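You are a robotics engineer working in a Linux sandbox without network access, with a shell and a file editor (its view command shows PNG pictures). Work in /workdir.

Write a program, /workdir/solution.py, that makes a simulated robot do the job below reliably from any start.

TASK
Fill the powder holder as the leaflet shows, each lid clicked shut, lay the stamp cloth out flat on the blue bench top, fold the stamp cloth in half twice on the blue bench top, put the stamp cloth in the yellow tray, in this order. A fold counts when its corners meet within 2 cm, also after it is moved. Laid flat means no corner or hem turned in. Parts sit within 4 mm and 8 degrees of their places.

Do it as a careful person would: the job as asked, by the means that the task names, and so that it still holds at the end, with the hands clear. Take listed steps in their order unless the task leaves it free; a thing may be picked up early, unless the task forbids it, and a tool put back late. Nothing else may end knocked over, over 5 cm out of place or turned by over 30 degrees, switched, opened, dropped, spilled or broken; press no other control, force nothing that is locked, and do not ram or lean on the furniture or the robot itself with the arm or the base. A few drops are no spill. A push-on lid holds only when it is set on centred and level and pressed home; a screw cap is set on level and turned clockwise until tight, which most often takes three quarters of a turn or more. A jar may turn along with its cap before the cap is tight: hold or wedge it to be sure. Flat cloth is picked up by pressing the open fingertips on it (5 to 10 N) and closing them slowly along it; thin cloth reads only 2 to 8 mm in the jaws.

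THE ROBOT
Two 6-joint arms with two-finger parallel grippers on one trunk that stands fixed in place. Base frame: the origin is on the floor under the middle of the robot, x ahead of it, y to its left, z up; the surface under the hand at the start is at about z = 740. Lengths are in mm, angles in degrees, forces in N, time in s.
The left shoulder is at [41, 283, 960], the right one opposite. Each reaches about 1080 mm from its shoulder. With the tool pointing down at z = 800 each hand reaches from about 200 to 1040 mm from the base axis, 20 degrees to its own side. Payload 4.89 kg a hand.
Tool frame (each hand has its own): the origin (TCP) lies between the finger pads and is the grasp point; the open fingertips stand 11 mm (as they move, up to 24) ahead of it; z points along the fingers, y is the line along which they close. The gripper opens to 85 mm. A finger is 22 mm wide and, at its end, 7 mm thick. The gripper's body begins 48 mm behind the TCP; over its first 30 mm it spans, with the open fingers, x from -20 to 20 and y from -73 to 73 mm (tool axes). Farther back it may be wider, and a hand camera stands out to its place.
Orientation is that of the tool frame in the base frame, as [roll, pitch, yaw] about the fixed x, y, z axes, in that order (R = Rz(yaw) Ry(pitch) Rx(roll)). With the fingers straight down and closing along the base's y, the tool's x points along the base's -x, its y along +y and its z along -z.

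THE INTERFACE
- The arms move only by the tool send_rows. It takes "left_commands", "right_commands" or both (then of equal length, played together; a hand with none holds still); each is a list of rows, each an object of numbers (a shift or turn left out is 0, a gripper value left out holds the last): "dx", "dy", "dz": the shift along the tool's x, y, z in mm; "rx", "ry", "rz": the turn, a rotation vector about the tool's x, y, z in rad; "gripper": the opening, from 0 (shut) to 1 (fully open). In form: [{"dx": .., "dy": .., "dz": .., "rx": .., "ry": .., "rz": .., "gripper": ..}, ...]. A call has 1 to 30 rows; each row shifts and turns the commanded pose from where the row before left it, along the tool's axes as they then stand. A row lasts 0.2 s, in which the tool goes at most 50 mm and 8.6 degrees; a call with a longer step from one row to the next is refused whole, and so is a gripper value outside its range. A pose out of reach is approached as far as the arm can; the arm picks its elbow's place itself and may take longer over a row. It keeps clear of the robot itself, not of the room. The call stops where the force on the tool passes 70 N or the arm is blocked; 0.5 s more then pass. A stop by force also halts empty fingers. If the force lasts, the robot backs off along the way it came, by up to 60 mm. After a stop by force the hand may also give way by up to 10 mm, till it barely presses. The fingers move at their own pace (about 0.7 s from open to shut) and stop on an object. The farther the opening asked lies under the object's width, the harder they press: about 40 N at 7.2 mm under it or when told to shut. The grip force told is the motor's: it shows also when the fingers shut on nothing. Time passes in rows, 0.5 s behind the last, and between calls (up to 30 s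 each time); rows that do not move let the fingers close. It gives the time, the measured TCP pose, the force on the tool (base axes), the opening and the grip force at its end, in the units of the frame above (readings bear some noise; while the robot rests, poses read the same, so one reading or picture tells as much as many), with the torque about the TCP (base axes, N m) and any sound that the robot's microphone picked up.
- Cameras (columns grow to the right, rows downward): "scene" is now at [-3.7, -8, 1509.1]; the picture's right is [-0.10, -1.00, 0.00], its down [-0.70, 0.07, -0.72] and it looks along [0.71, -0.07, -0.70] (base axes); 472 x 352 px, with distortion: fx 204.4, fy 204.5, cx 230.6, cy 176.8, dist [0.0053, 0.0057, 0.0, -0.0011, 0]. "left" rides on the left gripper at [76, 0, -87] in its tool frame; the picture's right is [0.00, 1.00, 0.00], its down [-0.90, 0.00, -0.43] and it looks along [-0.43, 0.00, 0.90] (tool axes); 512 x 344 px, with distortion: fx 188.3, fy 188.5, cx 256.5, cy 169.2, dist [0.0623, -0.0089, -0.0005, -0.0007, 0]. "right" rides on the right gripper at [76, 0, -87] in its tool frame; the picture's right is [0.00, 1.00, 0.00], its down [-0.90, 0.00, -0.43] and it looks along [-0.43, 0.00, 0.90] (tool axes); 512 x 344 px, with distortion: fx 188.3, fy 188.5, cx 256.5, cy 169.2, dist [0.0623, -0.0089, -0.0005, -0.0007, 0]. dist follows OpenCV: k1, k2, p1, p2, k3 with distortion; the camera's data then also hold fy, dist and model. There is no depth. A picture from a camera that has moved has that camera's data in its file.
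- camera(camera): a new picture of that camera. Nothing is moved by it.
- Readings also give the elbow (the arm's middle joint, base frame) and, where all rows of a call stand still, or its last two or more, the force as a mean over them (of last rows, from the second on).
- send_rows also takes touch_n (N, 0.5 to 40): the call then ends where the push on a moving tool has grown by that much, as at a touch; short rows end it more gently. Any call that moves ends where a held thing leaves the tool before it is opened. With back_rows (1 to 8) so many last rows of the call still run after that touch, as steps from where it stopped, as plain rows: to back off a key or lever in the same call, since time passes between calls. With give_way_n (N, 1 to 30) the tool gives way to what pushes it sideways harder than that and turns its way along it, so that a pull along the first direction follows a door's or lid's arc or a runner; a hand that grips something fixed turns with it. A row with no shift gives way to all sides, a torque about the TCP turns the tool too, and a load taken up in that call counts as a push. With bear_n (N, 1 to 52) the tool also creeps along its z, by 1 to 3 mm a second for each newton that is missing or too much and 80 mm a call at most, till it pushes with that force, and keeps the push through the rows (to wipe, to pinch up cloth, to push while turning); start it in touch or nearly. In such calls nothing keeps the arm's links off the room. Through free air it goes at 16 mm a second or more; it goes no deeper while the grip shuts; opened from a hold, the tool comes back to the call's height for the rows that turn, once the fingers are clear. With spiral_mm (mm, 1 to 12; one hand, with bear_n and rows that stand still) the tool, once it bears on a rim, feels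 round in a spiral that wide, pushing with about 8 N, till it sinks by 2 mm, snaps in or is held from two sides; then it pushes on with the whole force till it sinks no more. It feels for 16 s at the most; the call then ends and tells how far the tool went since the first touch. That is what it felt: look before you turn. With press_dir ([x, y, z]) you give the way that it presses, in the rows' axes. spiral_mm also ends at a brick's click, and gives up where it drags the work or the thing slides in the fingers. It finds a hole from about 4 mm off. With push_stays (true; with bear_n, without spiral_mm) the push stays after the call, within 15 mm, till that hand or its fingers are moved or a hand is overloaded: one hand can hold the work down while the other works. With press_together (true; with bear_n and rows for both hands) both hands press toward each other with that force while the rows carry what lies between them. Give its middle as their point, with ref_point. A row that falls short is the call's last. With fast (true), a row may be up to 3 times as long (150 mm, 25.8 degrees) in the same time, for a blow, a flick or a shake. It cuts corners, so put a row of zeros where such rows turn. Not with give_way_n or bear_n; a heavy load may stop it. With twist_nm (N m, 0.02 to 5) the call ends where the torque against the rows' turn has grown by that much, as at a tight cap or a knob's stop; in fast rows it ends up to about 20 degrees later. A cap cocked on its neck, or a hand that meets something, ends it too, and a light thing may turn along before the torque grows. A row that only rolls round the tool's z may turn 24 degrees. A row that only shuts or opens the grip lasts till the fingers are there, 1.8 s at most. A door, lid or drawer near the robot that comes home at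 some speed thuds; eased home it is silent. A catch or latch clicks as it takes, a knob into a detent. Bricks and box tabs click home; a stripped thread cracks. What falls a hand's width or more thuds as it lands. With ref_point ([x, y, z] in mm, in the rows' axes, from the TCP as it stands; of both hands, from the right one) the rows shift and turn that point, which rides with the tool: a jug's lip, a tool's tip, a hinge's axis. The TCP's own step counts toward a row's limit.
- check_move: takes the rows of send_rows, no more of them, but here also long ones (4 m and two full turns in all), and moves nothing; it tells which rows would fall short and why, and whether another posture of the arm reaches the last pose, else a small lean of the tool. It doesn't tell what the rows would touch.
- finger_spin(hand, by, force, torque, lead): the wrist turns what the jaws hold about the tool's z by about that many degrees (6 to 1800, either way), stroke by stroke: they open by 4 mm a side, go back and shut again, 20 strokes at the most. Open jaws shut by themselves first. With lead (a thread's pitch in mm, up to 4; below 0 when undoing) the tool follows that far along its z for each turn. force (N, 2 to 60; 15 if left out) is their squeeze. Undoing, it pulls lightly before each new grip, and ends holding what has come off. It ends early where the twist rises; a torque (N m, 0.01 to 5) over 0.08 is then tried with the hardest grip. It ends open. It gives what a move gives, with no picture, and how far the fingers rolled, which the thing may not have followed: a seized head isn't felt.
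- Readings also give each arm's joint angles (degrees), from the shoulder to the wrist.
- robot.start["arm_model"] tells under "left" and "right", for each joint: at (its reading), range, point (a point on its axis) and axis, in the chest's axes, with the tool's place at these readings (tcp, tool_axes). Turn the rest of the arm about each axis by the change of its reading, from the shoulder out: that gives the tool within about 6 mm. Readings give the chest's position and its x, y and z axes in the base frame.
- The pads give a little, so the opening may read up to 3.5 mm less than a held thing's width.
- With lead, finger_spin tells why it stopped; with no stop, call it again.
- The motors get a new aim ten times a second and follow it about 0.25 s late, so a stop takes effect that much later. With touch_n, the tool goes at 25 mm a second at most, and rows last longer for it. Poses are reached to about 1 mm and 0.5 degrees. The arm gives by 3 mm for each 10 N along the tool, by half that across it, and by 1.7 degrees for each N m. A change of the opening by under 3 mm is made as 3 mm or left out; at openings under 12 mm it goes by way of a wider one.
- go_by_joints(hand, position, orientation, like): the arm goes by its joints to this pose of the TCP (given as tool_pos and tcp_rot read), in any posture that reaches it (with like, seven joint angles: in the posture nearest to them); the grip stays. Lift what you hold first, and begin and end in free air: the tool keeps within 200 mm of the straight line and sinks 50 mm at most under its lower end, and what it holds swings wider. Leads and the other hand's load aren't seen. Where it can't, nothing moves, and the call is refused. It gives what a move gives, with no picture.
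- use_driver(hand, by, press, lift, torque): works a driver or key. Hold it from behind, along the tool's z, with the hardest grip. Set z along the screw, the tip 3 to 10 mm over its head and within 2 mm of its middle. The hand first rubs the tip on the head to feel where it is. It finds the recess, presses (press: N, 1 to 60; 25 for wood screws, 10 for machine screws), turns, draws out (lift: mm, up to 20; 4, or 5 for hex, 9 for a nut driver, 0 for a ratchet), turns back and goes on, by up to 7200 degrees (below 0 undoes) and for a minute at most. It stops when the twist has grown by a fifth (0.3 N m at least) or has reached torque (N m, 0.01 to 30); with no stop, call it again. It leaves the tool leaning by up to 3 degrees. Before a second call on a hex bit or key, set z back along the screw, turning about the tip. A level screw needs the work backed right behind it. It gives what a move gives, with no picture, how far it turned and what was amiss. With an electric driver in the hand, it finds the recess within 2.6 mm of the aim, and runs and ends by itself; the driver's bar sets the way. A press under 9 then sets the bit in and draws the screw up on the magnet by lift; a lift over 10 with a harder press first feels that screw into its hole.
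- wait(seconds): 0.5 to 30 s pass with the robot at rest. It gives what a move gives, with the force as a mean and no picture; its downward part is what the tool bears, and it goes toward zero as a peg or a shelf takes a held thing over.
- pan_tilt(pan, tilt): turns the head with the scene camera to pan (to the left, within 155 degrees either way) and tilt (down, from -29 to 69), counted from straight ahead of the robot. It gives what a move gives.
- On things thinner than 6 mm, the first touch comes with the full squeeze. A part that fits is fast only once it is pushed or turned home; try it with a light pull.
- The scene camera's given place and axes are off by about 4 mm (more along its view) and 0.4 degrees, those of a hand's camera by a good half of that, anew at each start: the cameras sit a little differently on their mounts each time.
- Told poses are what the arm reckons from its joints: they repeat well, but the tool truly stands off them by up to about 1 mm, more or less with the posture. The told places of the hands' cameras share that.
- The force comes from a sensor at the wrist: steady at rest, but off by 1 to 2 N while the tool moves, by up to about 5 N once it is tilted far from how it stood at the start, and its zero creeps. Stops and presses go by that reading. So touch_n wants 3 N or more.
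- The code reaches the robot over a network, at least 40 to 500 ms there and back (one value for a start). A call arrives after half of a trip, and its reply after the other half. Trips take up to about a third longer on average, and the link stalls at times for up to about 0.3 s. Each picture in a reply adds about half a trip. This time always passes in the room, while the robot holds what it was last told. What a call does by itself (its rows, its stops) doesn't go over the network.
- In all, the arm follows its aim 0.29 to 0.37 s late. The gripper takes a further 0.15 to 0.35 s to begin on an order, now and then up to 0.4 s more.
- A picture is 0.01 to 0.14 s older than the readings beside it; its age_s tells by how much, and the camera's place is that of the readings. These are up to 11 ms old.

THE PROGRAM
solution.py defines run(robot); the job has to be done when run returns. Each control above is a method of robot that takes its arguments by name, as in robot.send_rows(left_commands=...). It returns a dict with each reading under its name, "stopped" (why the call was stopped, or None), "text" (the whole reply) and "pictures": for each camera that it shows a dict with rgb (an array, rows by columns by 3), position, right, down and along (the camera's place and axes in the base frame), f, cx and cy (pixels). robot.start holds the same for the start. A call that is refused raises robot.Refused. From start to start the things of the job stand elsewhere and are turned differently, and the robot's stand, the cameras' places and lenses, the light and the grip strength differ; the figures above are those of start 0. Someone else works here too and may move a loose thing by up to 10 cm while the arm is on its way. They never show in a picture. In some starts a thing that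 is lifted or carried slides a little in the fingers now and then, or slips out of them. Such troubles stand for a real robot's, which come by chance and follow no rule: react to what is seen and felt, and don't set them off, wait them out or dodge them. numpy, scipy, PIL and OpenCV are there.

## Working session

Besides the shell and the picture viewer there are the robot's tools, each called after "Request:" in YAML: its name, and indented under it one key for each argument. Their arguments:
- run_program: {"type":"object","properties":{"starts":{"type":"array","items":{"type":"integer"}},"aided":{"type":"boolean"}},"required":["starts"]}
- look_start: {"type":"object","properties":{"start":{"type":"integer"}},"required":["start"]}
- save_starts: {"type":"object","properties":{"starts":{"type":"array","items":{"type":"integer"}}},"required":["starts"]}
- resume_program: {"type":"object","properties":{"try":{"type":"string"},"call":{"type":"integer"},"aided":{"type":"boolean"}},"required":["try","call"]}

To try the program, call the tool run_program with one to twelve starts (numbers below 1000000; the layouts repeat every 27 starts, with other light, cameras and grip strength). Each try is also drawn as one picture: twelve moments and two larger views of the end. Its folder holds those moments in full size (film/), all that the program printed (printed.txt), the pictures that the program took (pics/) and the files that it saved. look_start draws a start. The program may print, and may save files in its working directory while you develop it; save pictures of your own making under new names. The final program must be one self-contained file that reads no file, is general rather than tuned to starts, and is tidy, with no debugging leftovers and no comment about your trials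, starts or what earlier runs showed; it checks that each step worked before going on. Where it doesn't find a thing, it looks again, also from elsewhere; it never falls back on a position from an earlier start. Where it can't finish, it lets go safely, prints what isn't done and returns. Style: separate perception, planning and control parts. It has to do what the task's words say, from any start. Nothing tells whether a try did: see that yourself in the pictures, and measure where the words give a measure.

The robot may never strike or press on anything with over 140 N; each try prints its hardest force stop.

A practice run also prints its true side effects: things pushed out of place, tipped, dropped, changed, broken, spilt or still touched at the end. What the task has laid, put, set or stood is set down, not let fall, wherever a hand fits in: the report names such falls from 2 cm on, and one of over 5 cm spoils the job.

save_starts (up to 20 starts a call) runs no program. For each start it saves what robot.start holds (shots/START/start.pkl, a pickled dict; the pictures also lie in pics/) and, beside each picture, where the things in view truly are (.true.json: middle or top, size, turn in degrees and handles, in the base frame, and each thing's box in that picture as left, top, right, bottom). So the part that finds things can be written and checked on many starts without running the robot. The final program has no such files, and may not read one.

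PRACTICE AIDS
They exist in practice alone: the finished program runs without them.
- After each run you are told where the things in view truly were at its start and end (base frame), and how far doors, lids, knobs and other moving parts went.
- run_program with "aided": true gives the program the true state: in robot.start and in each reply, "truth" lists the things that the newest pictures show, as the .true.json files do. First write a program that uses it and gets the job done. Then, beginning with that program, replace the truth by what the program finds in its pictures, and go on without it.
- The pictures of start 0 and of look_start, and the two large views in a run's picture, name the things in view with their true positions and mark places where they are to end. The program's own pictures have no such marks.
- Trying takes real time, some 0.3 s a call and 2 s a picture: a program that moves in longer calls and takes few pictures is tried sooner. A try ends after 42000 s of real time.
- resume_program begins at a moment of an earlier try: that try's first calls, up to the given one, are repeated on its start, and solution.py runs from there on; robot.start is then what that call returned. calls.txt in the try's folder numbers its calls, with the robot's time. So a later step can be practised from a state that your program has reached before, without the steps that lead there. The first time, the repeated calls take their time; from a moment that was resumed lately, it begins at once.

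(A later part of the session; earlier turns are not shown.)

Request:
run_program:
  starts: [630,631,632,633,634,635,636,637,638,639,640,641]
  aided: true

```text
start 630: the program ran to its end; ended at 764 s after 328 calls; force stops 1, the hardest at 70 N; side effects: none; picture: runs/020_start630/film.png
truly, at the start (base frame, mm): powder holder middle [964.0, -106.0, 749.0], turned -58.0 degrees; champagne powder jar middle [743.0, 95.0, 757.0], turned -179.0 degrees; white powder jar middle [895.0, 278.0, 757.0], turned 80.0 degrees; teal powder jar middle [821.0, 375.0, 757.0], turned -28.0 degrees; ruby powder jar middle [677.0, 421.0, 757.0], turned -160.0 degrees; anti static dabber middle [867.0, 215.0, 776.0], turned 82.0 degrees; powder brush middle [783.0, 205.0, 776.0], turned 48.0 degrees; gold jar lid middle [720.0, 185.0, 746.0], turned 172.0 degrees; white jar lid middle [716.0, 30.0, 746.0], turned -173.0 degrees; teal jar lid middle [752.0, 278.0, 746.0], turned -34.0 degrees; red jar lid middle [832.0, 121.0, 746.0], turned 157.0 degrees; stamp cloth middle [748.0, -110.0, 756.0], its own corners [[760.0, -41.0, 743.0], [822.0, -78.0, 741.0], [801.0, -237.0, 752.0], [634.0, -133.0, 741.0]], 34% lying open; blue bench top top [869.0, -75.0, 740.0], turned -90.0 degrees; cloth tray top [833.0, -423.0, 744.0], turned -110.0 degrees; yellow tray middle [833.0, -423.0, 751.0], turned -110.0 degrees
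truly, at the end (base frame, mm): powder holder middle [1028.0, -191.0, 749.0], turned -74.0 degrees; champagne powder jar middle [960.0, 30.0, 757.0], turned 139.0 degrees; white powder jar middle [895.0, 278.0, 757.0], turned 80.0 degrees; teal powder jar middle [821.0, 375.0, 757.0], turned -28.0 degrees; ruby powder jar middle [677.0, 421.0, 757.0], turned -160.0 degrees; anti static dabber middle [867.0, 215.0, 776.0], turned 82.0 degrees; powder brush middle [783.0, 205.0, 776.0], turned 48.0 degrees; gold jar lid middle [725.0, 192.0, 746.0], turned 177.0 degrees; white jar lid middle [895.0, -2.0, 746.0], turned 159.0 degrees; teal jar lid middle [752.0, 278.0, 746.0], turned -34.0 degrees; red jar lid middle [922.0, 158.0, 746.0], turned 133.0 degrees; stamp cloth middle [751.0, -25.0, 751.0], its own corners [[696.0, -81.0, 757.0], [637.0, 13.0, 759.0], [710.0, -47.0, 741.0], [886.0, 28.0, 747.0]], 39% lying open; blue bench top top [869.0, -75.0, 740.0], turned -90.0 degrees; cloth tray top [833.0, -423.0, 744.0], turned -110.0 degrees; yellow tray middle [833.0, -423.0, 751.0], turned -110.0 degrees; powder leaflet middle [1045.0, 304.0, 873.0], turned -88.0 degrees
Looking again, as the cloth is out of reach.
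Not done: put in the champagne jar, put in the white jar, put in the teal jar, put in the ruby jar, shut the gold lid, shut the white lid, shut the teal lid, shut the red lid, put in the dabber, put in the brush, lay the cloth flat, fold it, fold it again, put it in the tray.

start 631: the program ran to its end; ended at 775 s after 321 calls; force stops 0; side effects: none; picture: runs/020_start631/film.png
truly, at the start (base frame, mm): powder holder middle [933.0, -129.0, 749.0], turned -89.0 degrees; champagne powder jar middle [871.0, 406.0, 757.0], turned 171.0 degrees; white powder jar middle [838.0, 110.0, 757.0], turned -176.0 degrees; teal powder jar middle [731.0, 43.0, 757.0], turned 88.0 degrees; ruby powder jar middle [766.0, 313.0, 757.0], turned 173.0 degrees; anti static dabber middle [902.0, 151.0, 776.0], turned -118.0 degrees; powder brush middle [696.0, 245.0, 776.0], turned 57.0 degrees; gold jar lid middle [690.0, 184.0, 746.0], turned 7.0 degrees; white jar lid middle [727.0, 110.0, 746.0], turned -23.0 degrees; teal jar lid middle [863.0, 225.0, 746.0], turned 1.0 degrees; red jar lid middle [691.0, 329.0, 746.0], turned -44.0 degrees; stamp cloth middle [780.0, -116.0, 757.0], its own corners [[777.0, -51.0, 749.0], [848.0, -78.0, 741.0], [821.0, -229.0, 741.0], [647.0, -118.0, 741.0]], 35% lying open; blue bench top top [869.0, -75.0, 740.0], turned -90.0 degrees; cloth tray top [786.0, -449.0, 744.0], turned -120.0 degrees
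truly, at the end (base frame, mm): powder holder middle [1014.0, -67.0, 749.0], turned -80.0 degrees; champagne powder jar middle [871.0, 406.0, 757.0], turned 171.0 degrees; white powder jar middle [922.0, 114.0, 757.0], turned 174.0 degrees; teal powder jar middle [900.0, 47.0, 757.0], turned 94.0 degrees; ruby powder jar middle [766.0, 313.0, 757.0], turned 173.0 degrees; anti static dabber middle [941.0, 151.0, 773.0], turned -111.0 degrees; powder brush middle [696.0, 245.0, 776.0], turned 57.0 degrees; gold jar lid middle [717.0, 196.0, 746.0], turned 63.0 degrees; teal jar lid middle [863.0, 225.0, 746.0], turned 1.0 degrees; red jar lid middle [691.0, 329.0, 746.0], turned -44.0 degrees; stamp cloth middle [722.0, 19.0, 744.0], its own corners [[575.0, -89.0, 737.0], [586.0, 69.0, 737.0], [826.0, 70.0, 755.0], [834.0, -87.0, 772.0]], 72% lying open; blue bench top top [869.0, -75.0, 740.0], turned -90.0 degrees; cloth tray top [786.0, -449.0, 744.0], turned -120.0 degrees; powder leaflet middle [1039.0, 320.0, 873.0], turned -90.0 degrees; yellow tray middle [786.0, -449.0, 751.0], turned -120.0 degrees
Looking again, as the cloth is out of reach.
Looking again, as the cloth does not slide to the edge.
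Looking again, as the hands are in each other's way.
Not done: put in the champagne jar, put in the white jar, put in the teal jar, put in the ruby jar, shut the gold lid, shut the white lid, shut the teal lid, shut the red lid, put in the dabber, put in the brush, lay the cloth flat, fold it, fold it again, put it in the tray.

start 632: the program ran to its end; ended at 785 s after 353 calls; force stops 1, the hardest at 70 N; side effects: pc dabber on the floor; picture: runs/020_start632/film.png
truly, at the start (base frame, mm): powder holder middle [1024.0, -37.0, 749.0], turned 179.0 degrees; champagne powder jar middle [795.0, -18.0, 757.0], turned -29.0 degrees; white powder jar middle [927.0, 177.0, 757.0], turned -79.0 degrees; teal powder jar middle [929.0, 303.0, 757.0], turned -49.0 degrees; ruby powder jar middle [692.0, 157.0, 757.0], turned -89.0 degrees; anti static dabber middle [735.0, -17.0, 776.0], turned 45.0 degrees; powder brush middle [893.0, 74.0, 776.0], turned -155.0 degrees; gold jar lid middle [741.0, 394.0, 746.0], turned 107.0 degrees; white jar lid middle [822.0, 121.0, 746.0], turned -25.0 degrees; teal jar lid middle [736.0, 92.0, 746.0], turned 0.0 degrees; red jar lid middle [793.0, 221.0, 746.0], turned 140.0 degrees; stamp cloth middle [796.0, -160.0, 756.0], its own corners [[808.0, -85.0, 751.0], [873.0, -129.0, 741.0], [845.0, -279.0, 741.0], [665.0, -187.0, 741.0]], 34% lying open; blue bench top top [919.0, -125.0, 740.0], turned -90.0 degrees; cloth tray top [811.0, -435.0, 744.0], turned -113.0 degrees; yellow tray middle [811.0, -435.0, 751.0], turned -113.0 degrees
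truly, at the end (base frame, mm): powder holder middle [1094.0, -280.0, 749.0], turned 107.0 degrees; champagne powder jar middle [953.0, -6.0, 757.0], turned -12.0 degrees; white powder jar middle [927.0, 178.0, 757.0], turned -78.0 degrees; teal powder jar middle [929.0, 303.0, 757.0], turned -49.0 degrees; ruby powder jar middle [672.0, 249.0, 761.0], turned 90.0 degrees; anti static dabber middle [497.0, -34.0, 11.0], turned 65.0 degrees; powder brush middle [979.0, 36.0, 754.0], turned -121.0 degrees; gold jar lid middle [741.0, 394.0, 746.0], turned 107.0 degrees; white jar lid middle [970.0, 158.0, 746.0], turned -66.0 degrees; teal jar lid middle [682.0, 150.0, 746.0], turned -91.0 degrees; red jar lid middle [793.0, 221.0, 746.0], turned 140.0 degrees; stamp cloth middle [864.0, 3.0, 742.0], its own corners [[944.0, 122.0, 744.0], [928.0, -121.0, 741.0], [926.0, -122.0, 743.0], [941.0, 120.0, 748.0]], 52% lying open; blue bench top top [919.0, -125.0, 740.0], turned -90.0 degrees; cloth tray top [811.0, -435.0, 744.0], turned -113.0 degrees; yellow tray middle [811.0, -435.0, 751.0], turned -113.0 degrees; powder leaflet middle [1089.0, 270.0, 873.0], turned -90.0 degrees
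Looking again, as the cloth is out of reach.
Looking again, as the fingers missed the cloth.
Not done: put in the champagne jar, put in the white jar, put in the teal jar, put in the ruby jar, shut the gold lid, shut the white lid, shut the teal lid, shut the red lid, put in the dabber, put in the brush, lay the cloth flat, fold it, fold it again, put it in the tray.

start 633: the program ran to its end; ended at 787 s after 341 calls; force stops 2, the hardest at 70 N; side effects: none; picture: runs/020_start633/film.png
truly, at the start (base frame, mm): powder holder middle [1042.0, -156.0, 749.0], turned 89.0 degrees; champagne powder jar middle [773.0, 110.0, 757.0], turned -142.0 degrees; white powder jar middle [830.0, 235.0, 757.0], turned 158.0 degrees; teal powder jar middle [914.0, 10.0, 757.0], turned -21.0 degrees; ruby powder jar middle [687.0, 60.0, 757.0], turned -12.0 degrees; anti static dabber middle [774.0, 39.0, 776.0], turned 45.0 degrees; powder brush middle [707.0, 306.0, 776.0], turned -161.0 degrees; gold jar lid middle [703.0, 208.0, 746.0], turned 36.0 degrees; white jar lid middle [861.0, 335.0, 746.0], turned -109.0 degrees; teal jar lid middle [795.0, 329.0, 746.0], turned -1.0 degrees; red jar lid middle [878.0, 117.0, 746.0], turned 52.0 degrees; stamp cloth middle [735.0, -97.0, 758.0], its own corners [[744.0, -26.0, 741.0], [809.0, -65.0, 741.0], [793.0, -212.0, 741.0], [618.0, -136.0, 741.0]], 33% lying open; blue bench top top [869.0, -75.0, 740.0], turned -90.0 degrees; cloth tray top [779.0, -365.0, 744.0], turned -101.0 degrees; yellow tray middle [779.0, -365.0, 751.0], turned -101.0 degrees
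truly, at the end (base frame, mm): powder holder middle [1011.0, -112.0, 749.0], turned 74.0 degrees; champagne powder jar middle [858.0, 169.0, 757.0], turned -142.0 degrees; white powder jar middle [830.0, 235.0, 757.0], turned 158.0 degrees; teal powder jar middle [914.0, 10.0, 757.0], turned -21.0 degrees; ruby powder jar middle [874.0, 24.0, 757.0], turned -85.0 degrees; anti static dabber middle [939.0, 120.0, 751.0], turned -140.0 degrees; powder brush middle [707.0, 306.0, 776.0], turned -161.0 degrees; gold jar lid middle [703.0, 208.0, 746.0], turned 36.0 degrees; white jar lid middle [861.0, 335.0, 746.0], turned -109.0 degrees; teal jar lid middle [795.0, 329.0, 746.0], turned -1.0 degrees; red jar lid middle [934.0, 173.0, 746.0], turned 47.0 degrees; stamp cloth middle [757.0, -3.0, 747.0], its own corners [[850.0, 37.0, 744.0], [853.0, 18.0, 741.0], [628.0, 71.0, 746.0], [617.0, 41.0, 741.0]], 44% lying open; blue bench top top [869.0, -75.0, 740.0], turned -90.0 degrees; cloth tray top [779.0, -365.0, 744.0], turned -101.0 degrees; yellow tray middle [779.0, -365.0, 751.0], turned -101.0 degrees; powder leaflet middle [1047.0, 322.0, 873.0], turned -88.0 degrees
Looking again, as the holder does not slide.
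Looking again, as the cloth is out of reach.
Looking again, as the hands are in each other's way.
Looking again, as the hands are in each other's way.
Looking again, as the fingers missed the cloth.
Not done: put in the champagne jar, put in the white jar, put in the teal jar, put in the ruby jar, shut the gold lid, shut the white lid, shut the teal lid, shut the red lid, put in the dabber, put in the brush, lay the cloth flat, fold it, fold it again, put it in the tray.

start 634: the program ran to its end; ended at 803 s after 309 calls; force stops 4, the hardest at 70 N; side effects: none; picture: runs/020_start634/film.png
truly, at the start (base frame, mm): powder holder middle [954.0, -114.0, 749.0], turned 73.0 degrees; champagne powder jar middle [752.0, 120.0, 757.0], turned -88.0 degrees; white powder jar middle [701.0, 453.0, 757.0], turned -65.0 degrees; teal powder jar middle [797.0, 310.0, 757.0], turned -160.0 degrees; ruby powder jar middle [824.0, 113.0, 757.0], turned 119.0 degrees; anti static dabber middle [734.0, 257.0, 776.0], turned -39.0 degrees; powder brush middle [700.0, 206.0, 776.0], turned -15.0 degrees; gold jar lid middle [703.0, 335.0, 746.0], turned 179.0 degrees; white jar lid middle [660.0, 94.0, 746.0], turned 173.0 degrees; teal jar lid middle [893.0, 210.0, 746.0], turned -92.0 degrees; red jar lid middle [745.0, 26.0, 746.0], turned -91.0 degrees; stamp cloth middle [726.0, -98.0, 755.0], its own corners [[740.0, -20.0, 745.0], [804.0, -58.0, 741.0], [778.0, -217.0, 741.0], [593.0, -167.0, 744.0]], 38% lying open; blue bench top top [869.0, -75.0, 740.0], turned -90.0 degrees; cloth tray top [869.0, -434.0, 744.0], turned -77.0 degrees; yellow tray middle [869.0, -434.0, 751.0], turned -77.0 degrees
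truly, at the end (base frame, mm): powder holder middle [1006.0, -93.0, 749.0], turned 82.0 degrees; champagne powder jar middle [892.0, 170.0, 757.0], turned -84.0 degrees; white powder jar middle [701.0, 453.0, 757.0], turned -65.0 degrees; teal powder jar middle [797.0, 310.0, 757.0], turned -160.0 degrees; ruby powder jar middle [931.0, 155.0, 757.0], turned 111.0 degrees; anti static dabber middle [734.0, 257.0, 776.0], turned -39.0 degrees; powder brush middle [700.0, 206.0, 776.0], turned -15.0 degrees; gold jar lid middle [703.0, 335.0, 746.0], turned 179.0 degrees; white jar lid middle [891.0, 36.0, 746.0], turned 133.0 degrees; teal jar lid middle [893.0, 213.0, 746.0], turned -92.0 degrees; red jar lid middle [904.0, -7.0, 746.0], turned -46.0 degrees; stamp cloth middle [779.0, 18.0, 744.0], its own corners [[681.0, 171.0, 741.0], [869.0, 129.0, 741.0], [879.0, -90.0, 752.0], [660.0, -38.0, 744.0]], 73% lying open; blue bench top top [869.0, -75.0, 740.0], turned -90.0 degrees; cloth tray top [869.0, -434.0, 744.0], turned -77.0 degrees; powder leaflet middle [1047.0, 308.0, 873.0], turned -89.0 degrees; yellow tray middle [869.0, -434.0, 751.0], turned -77.0 degrees
Looking again, as the holder does not slide.
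Looking again, as the cloth is out of reach.
Not done: put in the champagne jar, put in the white jar, put in the teal jar, put in the ruby jar, shut the gold lid, shut the white lid, shut the teal lid, shut the red lid, put in the dabber, put in the brush, lay the cloth flat, fold it, fold it again, put it in the tray.

start 635: the program ran to its end; ended at 750 s after 338 calls; force stops 0; side effects: pc lid1 on the floor; picture: runs/020_start635/film.png
truly, at the start (base frame, mm): powder holder middle [1022.0, -178.0, 749.0], turned 82.0 degrees; champagne powder jar middle [753.0, 328.0, 757.0], turned 65.0 degrees; white powder jar middle [896.0, 227.0, 757.0], turned -74.0 degrees; teal powder jar middle [623.0, 302.0, 757.0], turned 0.0 degrees; ruby powder jar middle [724.0, 141.0, 757.0], turned 81.0 degrees; anti static dabber middle [708.0, 467.0, 776.0], turned 28.0 degrees; powder brush middle [836.0, 388.0, 776.0], turned 20.0 degrees; gold jar lid middle [661.0, 230.0, 746.0], turned -114.0 degrees; white jar lid middle [737.0, 55.0, 746.0], turned 150.0 degrees; teal jar lid middle [655.0, 144.0, 746.0], turned 165.0 degrees; red jar lid middle [849.0, 83.0, 746.0], turned -103.0 degrees; stamp cloth middle [748.0, -110.0, 756.0], its own corners [[760.0, -41.0, 743.0], [822.0, -78.0, 741.0], [801.0, -237.0, 752.0], [634.0, -133.0, 741.0]], 34% lying open; blue bench top top [869.0, -75.0, 740.0], turned -90.0 degrees; cloth tray top [724.0, -377.0, 744.0], turned -95.0 degrees; yellow tray middle [724.0, -377.0, 751.0], turned -95.0 degrees; powder leaflet middle [1047.0, 263.0, 873.0], turned -90.0 degrees
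truly, at the end (base frame, mm): powder holder middle [1015.0, -134.0, 749.0], turned 75.0 degrees; champagne powder jar middle [753.0, 328.0, 757.0], turned 65.0 degrees; white powder jar middle [896.0, 227.0, 757.0], turned -74.0 degrees; teal powder jar middle [623.0, 302.0, 757.0], turned 0.0 degrees; ruby powder jar middle [732.0, 161.0, 757.0], turned 94.0 degrees; anti static dabber middle [708.0, 467.0, 776.0], turned 28.0 degrees; powder brush middle [836.0, 388.0, 776.0], turned 20.0 degrees; gold jar lid middle [661.0, 230.0, 746.0], turned -114.0 degrees; white jar lid middle [738.0, 7.0, 6.0], turned 59.0 degrees; teal jar lid middle [773.0, 146.0, 746.0], turned -11.0 degrees; red jar lid middle [929.0, 66.0, 746.0], turned -147.0 degrees; stamp cloth middle [758.0, 4.0, 742.0], its own corners [[909.0, 120.0, 741.0], [898.0, -116.0, 755.0], [607.0, -113.0, 741.0], [615.0, 132.0, 741.0]], 99% lying open; blue bench top top [869.0, -75.0, 740.0], turned -90.0 degrees; cloth tray top [724.0, -377.0, 744.0], turned -95.0 degrees; powder leaflet middle [1047.0, 263.0, 873.0], turned -90.0 degrees; yellow tray middle [724.0, -377.0, 751.0], turned -95.0 degrees
Looking again, as the cloth does not slide to the edge.
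Not done: put in the champagne jar, put in the white jar, put in the teal jar, put in the ruby jar, shut the gold lid, shut the white lid, shut the teal lid, shut the red lid, put in the dabber, put in the brush, lay the cloth flat, fold it, fold it again, put it in the tray.

start 636: the program ran to its end; ended at 819 s after 316 calls; force stops 1, the hardest at 70 N; side effects: none; picture: runs/020_start636/film.png
truly, at the start (base frame, mm): powder holder middle [1035.0, -285.0, 749.0], turned 94.0 degrees; champagne powder jar middle [717.0, -60.0, 757.0], turned 95.0 degrees; white powder jar middle [632.0, 241.0, 757.0], turned -76.0 degrees; teal powder jar middle [753.0, 250.0, 757.0], turned 99.0 degrees; ruby powder jar middle [667.0, 385.0, 757.0], turned 162.0 degrees; anti static dabber middle [882.0, -157.0, 776.0], turned 108.0 degrees; powder brush middle [814.0, 13.0, 776.0], turned 62.0 degrees; gold jar lid middle [777.0, 345.0, 746.0], turned 119.0 degrees; white jar lid middle [711.0, 11.0, 746.0], turned 48.0 degrees; teal jar lid middle [757.0, 130.0, 746.0], turned -11.0 degrees; red jar lid middle [822.0, 188.0, 746.0], turned 94.0 degrees; stamp cloth middle [748.0, -210.0, 756.0], its own corners [[760.0, -141.0, 743.0], [822.0, -178.0, 741.0], [801.0, -337.0, 752.0], [634.0, -233.0, 741.0]], 34% lying open; blue bench top top [869.0, -175.0, 740.0], turned -90.0 degrees; cloth tray top [751.0, -545.0, 744.0], turned -75.0 degrees; yellow tray middle [751.0, -545.0, 751.0], turned -75.0 degrees; powder leaflet middle [1026.0, 203.0, 873.0], turned -91.0 degrees
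truly, at the end (base frame, mm): powder holder middle [1021.0, -205.0, 749.0], turned 98.0 degrees; champagne powder jar middle [931.0, -31.0, 757.0], turned 131.0 degrees; white powder jar middle [632.0, 241.0, 757.0], turned -76.0 degrees; teal powder jar middle [753.0, 250.0, 757.0], turned 99.0 degrees; ruby powder jar middle [667.0, 385.0, 757.0], turned 162.0 degrees; anti static dabber middle [897.0, -187.0, 751.0], turned 27.0 degrees; powder brush middle [898.0, 21.0, 776.0], turned 82.0 degrees; gold jar lid middle [777.0, 345.0, 746.0], turned 119.0 degrees; white jar lid middle [892.0, -13.0, 746.0], turned 100.0 degrees; teal jar lid middle [756.0, 164.0, 746.0], turned -26.0 degrees; red jar lid middle [820.0, 210.0, 746.0], turned 94.0 degrees; stamp cloth middle [808.0, 80.0, 754.0], its own corners [[921.0, 141.0, 750.0], [823.0, 118.0, 741.0], [698.0, 18.0, 741.0], [757.0, 80.0, 743.0]], 31% lying open; blue bench top top [869.0, -175.0, 740.0], turned -90.0 degrees; powder leaflet middle [1045.0, 209.0, 873.0], turned -89.0 degrees
Looking again, as the holder does not slide.
Looking again, as the cloth is out of reach.
Not done: put in the champagne jar, put in the white jar, put in the teal jar, put in the ruby jar, shut the gold lid, shut the white lid, shut the teal lid, shut the red lid, put in the dabber, put in the brush, lay the cloth flat, fold it, fold it again, put it in the tray.

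start 637: the program ran to its end; ended at 787 s after 320 calls; force stops 0; side effects: pc brush on the floor; picture: runs/020_start637/film.png
truly, at the start (base frame, mm): powder holder middle [959.0, -36.0, 749.0], turned -94.0 degrees; champagne powder jar middle [797.0, 99.0, 757.0], turned -18.0 degrees; white powder jar middle [706.0, 279.0, 757.0], turned -80.0 degrees; teal powder jar middle [749.0, 187.0, 757.0], turned 169.0 degrees; ruby powder jar middle [815.0, 516.0, 757.0], turned 72.0 degrees; anti static dabber middle [792.0, 344.0, 776.0], turned -93.0 degrees; powder brush middle [714.0, 111.0, 776.0], turned -127.0 degrees; gold jar lid middle [668.0, 350.0, 746.0], turned -112.0 degrees; white jar lid middle [676.0, 510.0, 746.0], turned -15.0 degrees; teal jar lid middle [789.0, 443.0, 746.0], turned -43.0 degrees; red jar lid middle [871.0, 304.0, 746.0], turned -9.0 degrees; stamp cloth middle [760.0, -99.0, 754.0], its own corners [[783.0, -14.0, 741.0], [835.0, -70.0, 741.0], [795.0, -224.0, 741.0], [619.0, -151.0, 741.0]], 37% lying open; blue bench top top [869.0, -25.0, 740.0], turned -90.0 degrees; cloth tray top [773.0, -371.0, 744.0], turned -93.0 degrees; yellow tray middle [773.0, -371.0, 751.0], turned -93.0 degrees; powder leaflet middle [1039.0, 370.0, 873.0], turned -90.0 degrees
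truly, at the end (base frame, mm): powder holder middle [1004.0, -36.0, 749.0], turned -94.0 degrees; champagne powder jar middle [944.0, 158.0, 757.0], turned -21.0 degrees; white powder jar middle [706.0, 279.0, 757.0], turned -80.0 degrees; teal powder jar middle [749.0, 188.0, 757.0], turned 168.0 degrees; ruby powder jar middle [815.0, 516.0, 757.0], turned 72.0 degrees; anti static dabber middle [792.0, 344.0, 776.0], turned -93.0 degrees; powder brush middle [337.0, 56.0, 14.0], turned -95.0 degrees; gold jar lid middle [668.0, 350.0, 746.0], turned -112.0 degrees; teal jar lid middle [789.0, 443.0, 746.0], turned -43.0 degrees; red jar lid middle [871.0, 304.0, 746.0], turned -9.0 degrees; stamp cloth middle [819.0, -37.0, 744.0], its own corners [[864.0, 153.0, 742.0], [707.0, -32.0, 749.0], [878.0, -214.0, 752.0], [692.0, -62.0, 752.0]], 55% lying open; blue bench top top [869.0, -25.0, 740.0], turned -90.0 degrees; cloth tray top [773.0, -371.0, 744.0], turned -93.0 degrees; yellow tray middle [773.0, -371.0, 751.0], turned -93.0 degrees; powder leaflet middle [1046.0, 387.0, 873.0], turned -91.0 degrees
Not done: put in the champagne jar, put in the white jar, put in the teal jar, put in the ruby jar, shut the gold lid, shut the white lid, shut the teal lid, shut the red lid, put in the dabber, put in the brush, lay the cloth flat, fold it, fold it again, put it in the tray.

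start 638: the program ran to its end; ended at 822 s after 327 calls; force stops 0; side effects: none; picture: runs/020_start638/film.png
truly, at the start (base frame, mm): powder holder middle [993.0, -62.0, 749.0], turned 61.0 degrees; champagne powder jar middle [747.0, 310.0, 757.0], turned 110.0 degrees; white powder jar middle [675.0, 140.0, 757.0], turned -94.0 degrees; teal powder jar middle [739.0, 511.0, 757.0], turned -129.0 degrees; ruby powder jar middle [842.0, 147.0, 757.0], turned 71.0 degrees; anti static dabber middle [706.0, 208.0, 776.0], turned 11.0 degrees; powder brush middle [847.0, 228.0, 776.0], turned -121.0 degrees; gold jar lid middle [648.0, 401.0, 746.0], turned 68.0 degrees; white jar lid middle [772.0, 131.0, 746.0], turned -94.0 degrees; teal jar lid middle [829.0, 288.0, 746.0], turned 6.0 degrees; red jar lid middle [773.0, 393.0, 746.0], turned -56.0 degrees; stamp cloth middle [748.0, -60.0, 756.0], its own corners [[760.0, 9.0, 743.0], [822.0, -28.0, 741.0], [801.0, -187.0, 752.0], [634.0, -83.0, 741.0]], 34% lying open; blue bench top top [869.0, -25.0, 740.0], turned -90.0 degrees; cloth tray top [781.0, -378.0, 744.0], turned -125.0 degrees; yellow tray middle [781.0, -378.0, 751.0], turned -125.0 degrees
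truly, at the end (base frame, mm): powder holder middle [1007.0, -26.0, 749.0], turned 87.0 degrees; champagne powder jar middle [747.0, 310.0, 757.0], turned 110.0 degrees; white powder jar middle [675.0, 140.0, 757.0], turned -94.0 degrees; teal powder jar middle [739.0, 511.0, 757.0], turned -129.0 degrees; ruby powder jar middle [842.0, 147.0, 757.0], turned 71.0 degrees; anti static dabber middle [706.0, 208.0, 776.0], turned 11.0 degrees; powder brush middle [847.0, 228.0, 776.0], turned -121.0 degrees; gold jar lid middle [648.0, 401.0, 746.0], turned 68.0 degrees; white jar lid middle [772.0, 131.0, 746.0], turned -94.0 degrees; teal jar lid middle [829.0, 288.0, 746.0], turned 6.0 degrees; red jar lid middle [773.0, 393.0, 746.0], turned -56.0 degrees; stamp cloth middle [773.0, -382.0, 749.0], its own corners [[693.0, -397.0, 748.0], [686.0, -393.0, 749.0], [691.0, -392.0, 759.0], [688.0, -387.0, 752.0]], 26% lying open; blue bench top top [869.0, -25.0, 740.0], turned -90.0 degrees; cloth tray top [781.0, -378.0, 744.0], turned -125.0 degrees; yellow tray middle [781.0, -378.0, 751.0], turned -125.0 degrees
Not done: put in the champagne jar, put in the white jar, put in the teal jar, put in the ruby jar, shut the gold lid, shut the white lid, shut the teal lid, shut the red lid, put in the dabber, put in the brush, lay the cloth flat, fold it, fold it again, put it in the tray.

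start 639: the program ran to its end; ended at 791 s after 331 calls; force stops 0; side effects: none; picture: runs/020_start639/film.png
truly, at the start (base frame, mm): powder holder middle [951.0, -117.0, 749.0], turned -84.0 degrees; champagne powder jar middle [834.0, 448.0, 757.0], turned 158.0 degrees; white powder jar middle [713.0, 354.0, 757.0], turned -110.0 degrees; teal powder jar middle [796.0, 339.0, 757.0], turned -136.0 degrees; ruby powder jar middle [824.0, 105.0, 757.0], turned 176.0 degrees; anti static dabber middle [872.0, 243.0, 776.0], turned -109.0 degrees; powder brush middle [640.0, 351.0, 776.0], turned 102.0 degrees; gold jar lid middle [669.0, 37.0, 746.0], turned 113.0 degrees; white jar lid middle [644.0, 222.0, 746.0], turned 153.0 degrees; teal jar lid middle [663.0, 474.0, 746.0], turned -169.0 degrees; red jar lid middle [759.0, 158.0, 746.0], turned 103.0 degrees; stamp cloth middle [728.0, -161.0, 755.0], its own corners [[739.0, -93.0, 744.0], [807.0, -127.0, 741.0], [793.0, -271.0, 759.0], [675.0, -147.0, 757.0]], 26% lying open; blue bench top top [869.0, -75.0, 740.0], turned -90.0 degrees; cloth tray top [894.0, -432.0, 744.0], turned -97.0 degrees; yellow tray middle [894.0, -432.0, 751.0], turned -97.0 degrees
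truly, at the end (base frame, mm): powder holder middle [1028.0, -96.0, 749.0], turned -76.0 degrees; champagne powder jar middle [834.0, 448.0, 757.0], turned 158.0 degrees; white powder jar middle [713.0, 354.0, 757.0], turned -110.0 degrees; teal powder jar middle [796.0, 339.0, 757.0], turned -136.0 degrees; ruby powder jar middle [936.0, 146.0, 757.0], turned -171.0 degrees; anti static dabber middle [872.0, 243.0, 776.0], turned -109.0 degrees; powder brush middle [640.0, 351.0, 776.0], turned 102.0 degrees; gold jar lid middle [916.0, 45.0, 746.0], turned 133.0 degrees; white jar lid middle [644.0, 222.0, 746.0], turned 153.0 degrees; teal jar lid middle [663.0, 474.0, 746.0], turned -169.0 degrees; red jar lid middle [757.0, 166.0, 746.0], turned 101.0 degrees; stamp cloth middle [771.0, 7.0, 745.0], its own corners [[829.0, 74.0, 741.0], [828.0, 74.0, 755.0], [835.0, 73.0, 749.0], [828.0, 77.0, 742.0]], 27% lying open; blue bench top top [869.0, -75.0, 740.0], turned -90.0 degrees; cloth tray top [894.0, -432.0, 744.0], turned -97.0 degrees; yellow tray middle [894.0, -432.0, 751.0], turned -97.0 degrees
Not done: put in the champagne jar, put in the white jar, put in the teal jar, put in the ruby jar, shut the gold lid, shut the white lid, shut the teal lid, shut the red lid, put in the dabber, put in the brush, lay the cloth flat, fold it, fold it again, put it in the tray.

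start 640: the program ran to its end; ended at 666 s after 311 calls; force stops 0; side effects: none; picture: runs/020_start640/film.png
truly, at the start (base frame, mm): powder holder middle [969.0, -137.0, 749.0], turned -122.0 degrees; champagne powder jar middle [649.0, 122.0, 757.0], turned -115.0 degrees; white powder jar middle [847.0, 433.0, 757.0], turned 89.0 degrees; teal powder jar middle [744.0, 160.0, 757.0], turned -103.0 degrees; ruby powder jar middle [695.0, 301.0, 757.0], turned -26.0 degrees; anti static dabber middle [857.0, 153.0, 776.0], turned 111.0 degrees; powder brush middle [732.0, 418.0, 776.0], turned -123.0 degrees; gold jar lid middle [780.0, 43.0, 746.0], turned -140.0 degrees; white jar lid middle [779.0, 278.0, 746.0], turned -95.0 degrees; teal jar lid middle [627.0, 298.0, 746.0], turned -172.0 degrees; red jar lid middle [854.0, 241.0, 746.0], turned 130.0 degrees; stamp cloth middle [748.0, -110.0, 756.0], its own corners [[760.0, -41.0, 743.0], [822.0, -78.0, 741.0], [801.0, -237.0, 752.0], [634.0, -133.0, 741.0]], 34% lying open; blue bench top top [869.0, -75.0, 740.0], turned -90.0 degrees; cloth tray top [905.0, -445.0, 744.0], turned -65.0 degrees
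truly, at the end (base frame, mm): powder holder middle [1016.0, -67.0, 749.0], turned -99.0 degrees; champagne powder jar middle [872.0, 140.0, 757.0], turned -60.0 degrees; white powder jar middle [847.0, 433.0, 757.0], turned 89.0 degrees; teal powder jar middle [813.0, 183.0, 757.0], turned -61.0 degrees; ruby powder jar middle [695.0, 301.0, 757.0], turned -26.0 degrees; anti static dabber middle [911.0, 181.0, 751.0], turned 134.0 degrees; powder brush middle [732.0, 418.0, 776.0], turned -123.0 degrees; gold jar lid middle [901.0, 32.0, 746.0], turned -146.0 degrees; white jar lid middle [779.0, 278.0, 746.0], turned -95.0 degrees; teal jar lid middle [627.0, 298.0, 746.0], turned -172.0 degrees; red jar lid middle [854.0, 241.0, 746.0], turned 130.0 degrees; stamp cloth middle [904.0, -447.0, 750.0], its own corners [[846.0, -526.0, 749.0], [856.0, -527.0, 753.0], [870.0, -518.0, 755.0], [874.0, -523.0, 757.0]], 27% lying open; blue bench top top [869.0, -75.0, 740.0], turned -90.0 degrees; cloth tray top [905.0, -445.0, 744.0], turned -65.0 degrees; yellow tray middle [905.0, -445.0, 751.0], turned -65.0 degrees
Looking again, as the fingers missed the cloth.
Not done: put in the champagne jar, put in the white jar, put in the teal jar, put in the ruby jar, shut the gold lid, shut the white lid, shut the teal lid, shut the red lid, put in the dabber, put in the brush.

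start 641: the program ran to its end; ended at 793 s after 340 calls; force stops 1, the hardest at 132 N; side effects: none; picture: runs/020_start641/film.png
truly, at the start (base frame, mm): powder holder middle [978.0, -131.0, 749.0], turned 81.0 degrees; champagne powder jar middle [799.0, 416.0, 757.0], turned 55.0 degrees; white powder jar middle [761.0, 38.0, 757.0], turned 56.0 degrees; teal powder jar middle [859.0, 79.0, 757.0], turned 22.0 degrees; ruby powder jar middle [791.0, 324.0, 757.0], turned 11.0 degrees; anti static dabber middle [804.0, 133.0, 776.0], turned 85.0 degrees; powder brush middle [853.0, 272.0, 776.0], turned 137.0 degrees; gold jar lid middle [696.0, 201.0, 746.0], turned 166.0 degrees; white jar lid middle [727.0, 408.0, 746.0], turned 101.0 degrees; teal jar lid middle [667.0, 107.0, 746.0], turned -48.0 degrees; red jar lid middle [813.0, 191.0, 746.0], turned 8.0 degrees; stamp cloth middle [748.0, -110.0, 756.0], its own corners [[760.0, -41.0, 743.0], [822.0, -78.0, 741.0], [801.0, -237.0, 752.0], [634.0, -133.0, 741.0]], 34% lying open; blue bench top top [869.0, -75.0, 740.0], turned -90.0 degrees; cloth tray top [760.0, -362.0, 744.0], turned -81.0 degrees; yellow tray middle [760.0, -362.0, 751.0], turned -81.0 degrees
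truly, at the end (base frame, mm): powder holder middle [1033.0, -70.0, 749.0], turned 75.0 degrees; champagne powder jar middle [799.0, 416.0, 757.0], turned 55.0 degrees; white powder jar middle [892.0, 29.0, 757.0], turned 54.0 degrees; teal powder jar middle [903.0, 69.0, 757.0], turned 35.0 degrees; ruby powder jar middle [791.0, 324.0, 757.0], turned 11.0 degrees; anti static dabber middle [824.0, 185.0, 751.0], turned -76.0 degrees; powder brush middle [853.0, 272.0, 776.0], turned 137.0 degrees; gold jar lid middle [696.0, 201.0, 746.0], turned 166.0 degrees; white jar lid middle [727.0, 408.0, 746.0], turned 101.0 degrees; teal jar lid middle [648.0, 189.0, 746.0], turned -44.0 degrees; red jar lid middle [808.0, 215.0, 746.0], turned 5.0 degrees; stamp cloth middle [741.0, 42.0, 743.0], its own corners [[857.0, 183.0, 742.0], [631.0, 187.0, 756.0], [619.0, -94.0, 741.0], [857.0, -105.0, 741.0]], 94% lying open; blue bench top top [869.0, -75.0, 740.0], turned -90.0 degrees; cloth tray top [760.0, -362.0, 744.0], turned -81.0 degrees; yellow tray middle [760.0, -362.0, 751.0], turned -81.0 degrees; powder leaflet middle [1039.0, 320.0, 873.0], turned -90.0 degrees
Looking again, as something is in the way of the fingers.
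Looking again, as the cloth is out of reach.
Not done: put in the champagne jar, put in the white jar, put in the teal jar, put in the ruby jar, shut the gold lid, shut the white lid, shut the teal lid, shut the red lid, put in the dabber, put in the brush, lay the cloth flat, fold it, fold it again, put it in the tray.
```

```bash
cd /workdir; head -14 runs/020_start641/log.txt | cut -c1-220; grep -h '   !' runs/020_start63[0-9]/log.txt runs/020_start641/log.txt | cut -c1-170; sed -n '/def slide/,/def calibrate/p' src/f_holder.py
```

```text
survey [] pic 6 front 605.5 worst 10
mount right [1.85, 0.74, -2.65, -0.29, 0.13, 0.45]
   TROUBLE ('something is in the way of the fingers',)  pic 11
survey [] pic 17 front 605.5 worst 10
holder [905.0, -59.0] 74 [-0.1, -0.2] cost 1.0 t 88
holder [905.0, -59.0] 74 [-0.1, -0.2] cost 1.0 t 88
mount left [-0.85, 0.23, -0.4, -0.04, 0.07, 0.07]
holder [1033.0, -70.0] 75 [0.2, 0.2] cost 0.0 t 133
holder [1033.0, -70.0] 75 [0.2, 0.2] cost 0.0 t 133
CLOTH line 10.0 mounts ['right', 'left']
L00 p26 t138 0.321 [215,131,69,210] g58 | [[160,-41,3],[222,-78,1],[201,-237,12],[34,-133,1]] open 0.34 top 60 d [72,160,197,156,200,195] e 0.5
  pinch ('heap', [[221.0, -68.0], [188.0, -223.0]], [[-7.0, 0.0], [133.0, 0.0]])
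  trail [4.3, 3.2] 
L01 p27 t185 0.568 [246,115,240,248] g35 | [[145,142,25],[236,113,1],[250,-102,9],[21,-63,1]] open 0.57 top 39 d [98,215,232,240,266,277] e 0.0
   ! 136.1 stopped in row 7 (left hand): the force on the tool passed its limit at 70 N (the readings are from after the  []
   ! 314.5 stopped in row 5 (left hand): the force on the tool passed its limit at 70 N (the readings are from after the  []
   ! 99.1 stopped in row 15 (right hand): the force on the tool passed its limit at 70 N (the readings are from after th []
   ! 158.2 stopped in row 9 (left hand): the force on the tool passed its limit at 70 N (the readings are from after the  []
   ! 272.1 stopped in row 6 (left hand): the held thing left the tool; the commanded pose is now the measured one []
   ! 477.0 stopped in row 8 (left hand): the held thing left the tool; the commanded pose is now the measured one []
   ! 94.5 stopped in row 14 (right hand): the force on the tool passed its limit at 70 N (the readings are from after th []
   ! 182.1 stopped in row 8 (left hand): the force on the tool passed its limit at 70 N (the readings are from after the  []
   ! 183.6 stopped in row 4 (left hand): the force on the tool passed its limit at 70 N (the readings are from after the  []
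   ! 241.0 stopped in row 11 (left hand): the force on the tool passed its limit at 70 N (the readings are from after the []
   ! 108.1 stopped in row 15 (right hand): the force on the tool passed its limit at 70 N (the readings are from after th []
   ! 650.9 stopped in row 3 (right hand): the held thing left the tool; the commanded pose is now the measured one []
   ! 279.3 stopped in row 5 (left hand): the force on the tool passed its limit at 132 N (the readings are from after the []
    def slide(self, cost_of, least_gain):
        """Slides the holder to where the cost is lower; tells whether it stays because that is not worth it."""
        body, world = self.body, self.world
        slide = plan_slide(world, cost_of, least_gain)
        if slide is None:
            return True
        hand, before = slide.hand, world.holder
        self.calibrate(hand)
        self.look_at_holder(hand, slide.poses[0])
        first = slide.poses[0].copy()
        first[:2] = world.holder.at(turned(first[:2] - before.centre, -before.turn))
        first[3] += world.holder.turn - before.turn
        self.close_on(hand, first, slide.opening, slide.width, 14)
        arrived = body.go({hand: slide.poses[1:]}, step=14, swing=4)
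        world.holder = slide.goal
        self.release(hand, slide.opening, 60)
        if not arrived:
            raise Trouble('the holder does not slide')
        self.look_at_holder(hand, body.pose(hand))
        return False

    def pick(self, part, carry, end):
        """Sights a part, picks it up for a carry to `end`, and gives that carry as it then is."""
        body, world, hand = self.body, self.world, carry.hand
        self.calibrate(hand)
        top = at_height(world.loose[part], BENCH_Z + part.height)
        body.go_alone(hand, drawn_in(hand, sight_pose(carry.pick, top, SIGHT_Z + self.rise(part))),
                      world.blocks(), OPEN, SIGHT_Z)
        view = body.look(hand)
        for near, place in world.loose.items():
            if np.linalg.norm(place - top[:2]) < 120:
                found = fit_disc(view, near.colour, near.disc, place, BENCH_Z + near.height, 16)
                if found is None and near == part:
                    raise Trouble(f'the {part.name} is not where it was')
                world.loose[near] = place if found is None else found
        carry = plan_carry(part, at_height(world.loose[part], BENCH_Z), end, world.blocks(part), [hand])
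        if carry is None:
            raise Trouble(f'there is no room round the {part.name}')
        self.close_on(hand, carry.pick, part.width + 13, part.width, part.height - part.hold)
        return carry

    def bring(self, part, carry, goal):
        """Carries the held part to a pose, no higher than it has to."""
        hand, load = carry.hand, load_balls(part, carry.pick)
        blocks = self.world.blocks(part) + self.world.contents()
        self.body.go({hand: [shifted(self.body.pose(hand), dz=z) for z in (4, 10)]})
        self.body.travel({hand: goal}, blocks, None, carry.pick[2] + 14, load)

    def set_down(self, part, carry, pose):
        self.bring(part, carry, shifted(pose, dz=14))
        self.body.go({carry.hand: shifted(pose, dz=-3)}, touch_n=4)
        self.release(carry.hand, part.width + 12, part.height + 15)

    def insert(self, part, carry):
        """Takes the held part to its hole, or a lid to its jar, and feels it home."""
        body, world, hand = self.body, self.world, carry.hand
        self.bring(part, carry, hole_sight(world, part, carry, self.rise(part)))
        if not self.sight_holder(hand, world.seat(part)):
            raise Trouble('the holder is not where it was')
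        pose = seated_pose(world, part, carry)
        entry = 8 if part in LIDS else HOLDER_Z - part.seat
        if not body.go({hand: [np.maximum(pose, [-np.inf, -np.inf, body.pose(hand)[2], *[-np.inf] * 3]),
                               shifted(pose, dz=entry + 14), shifted(pose, dz=entry + 5)]}, step=20):
            raise Trouble(f'the {part.name} was stopped on its way')
        body.heard = ''
        body.go({hand: shifted(pose, dz=-3)}, touch_n=4)
        for options in ({}, {'spiral_mm': 5}, {'spiral_mm': 8}, None):
            if body.pose(hand)[2] < pose[2] + 4 or 'snap' in body.heard:
                return
            if options is not None:
                body.bear_down(hand, 10, **options)
        raise Trouble(f'the {part.name} does not go in')

    def put_in(self, part, carry):
        body, world, hand = self.body, self.world, carry.hand
        carry = self.pick(part, carry, world.seat(part))
        try:
            self.insert(part, carry)
        except Trouble:
            if body.width(hand) > part.width - 8:
                self.set_down(part, carry, carry.pick)
            raise
        world.holder.centre += (body.pose(hand) - seated_pose(world, part, carry))[:2]
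        self.release(hand, part.width + 6, part.height + 15)
        del world.loose[part]
        world.placed.append(part)
        top = world.seat(part) + UP * part.height
        body.travel({hand: drawn_in(hand, sight_pose(carry.place, top, top[2] + 100, 20))}, world.blocks(), OPEN, SIGHT_Z)
        if not shows_at(body.look(hand), part, world.seat(part)):
            world.placed.remove(part)
            raise Trouble(f'the {part.name} is not in its place')
        if part in LIDS:
            world.unshut += [part] * ('snap' not in body.heard)
            self.press_shut(part, hand, carry.place)

    def press_shut(self, lid, hand, like):
        """Presses a seated lid home with the shut fingers, turned like the given pose; harder until it has clicked."""
        body, world = self.body, self.world
        pose = pose_with([11.0 * np.sign(round(like[4])), 0, tip_ahead(0)], world.seat(lid) + UP * lid.height, *like[3:5])
        body.go_alone(hand, shifted(pose, dz=30), world.blocks(), 0, SIGHT_Z)
        body.heard = ''
        body.go({hand: shifted(pose, dz=-4)}, touch_n=5)
        for force in (32, 42, 52):
            body.bear_down(hand, force)
            if lid in world.unshut and 'snap' in body.heard:
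                world.unshut.remove(lid)
            if lid not in world.unshut:
                break
        body.go({hand: shifted(pose, dz=30)})
        if lid in world.unshut:
            raise Trouble(f'the {lid.name} does not click shut')

    def shut_again(self, lid):
        carry = plan_carry(lid, self.world.seat(lid), self.world.seat(lid), self.world.blocks(lid))
        if carry is None:
            raise Trouble(f'the {lid.name} is out of reach')
        self.look_at_holder(carry.hand, carry.place)
        self.press_shut(lid, carry.hand, carry.place)

    def advance(self, part):
        """Puts a part in its place, or else nearer to it; tells whether it is in place for good."""
        world = self.world
        self.tries[part] += 1
        if part in world.unshut:
            self.shut_again(part)
            return True
        carry = plan_carry(part, at_height(world.loose[part], BENCH_Z), world.seat(part), world.blocks(part))
        cost = carry.cost if carry else np.inf
        relay = plan_relay(world, part, cost - RELAY_COST) if cost > LEAN_COSTS[5] else None
        if relay:
            carry, spot = relay
            carry = self.pick(part, carry, spot)
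            self.set_down(part, carry, carry.place)
            world.loose[part] = spot[:2]
        elif carry:
            self.put_in(part, carry)
        elif self.slide(filling_cost(world), 0.1):
            raise Trouble(f'the {part.name} is out of reach')
        return part in world.placed
```

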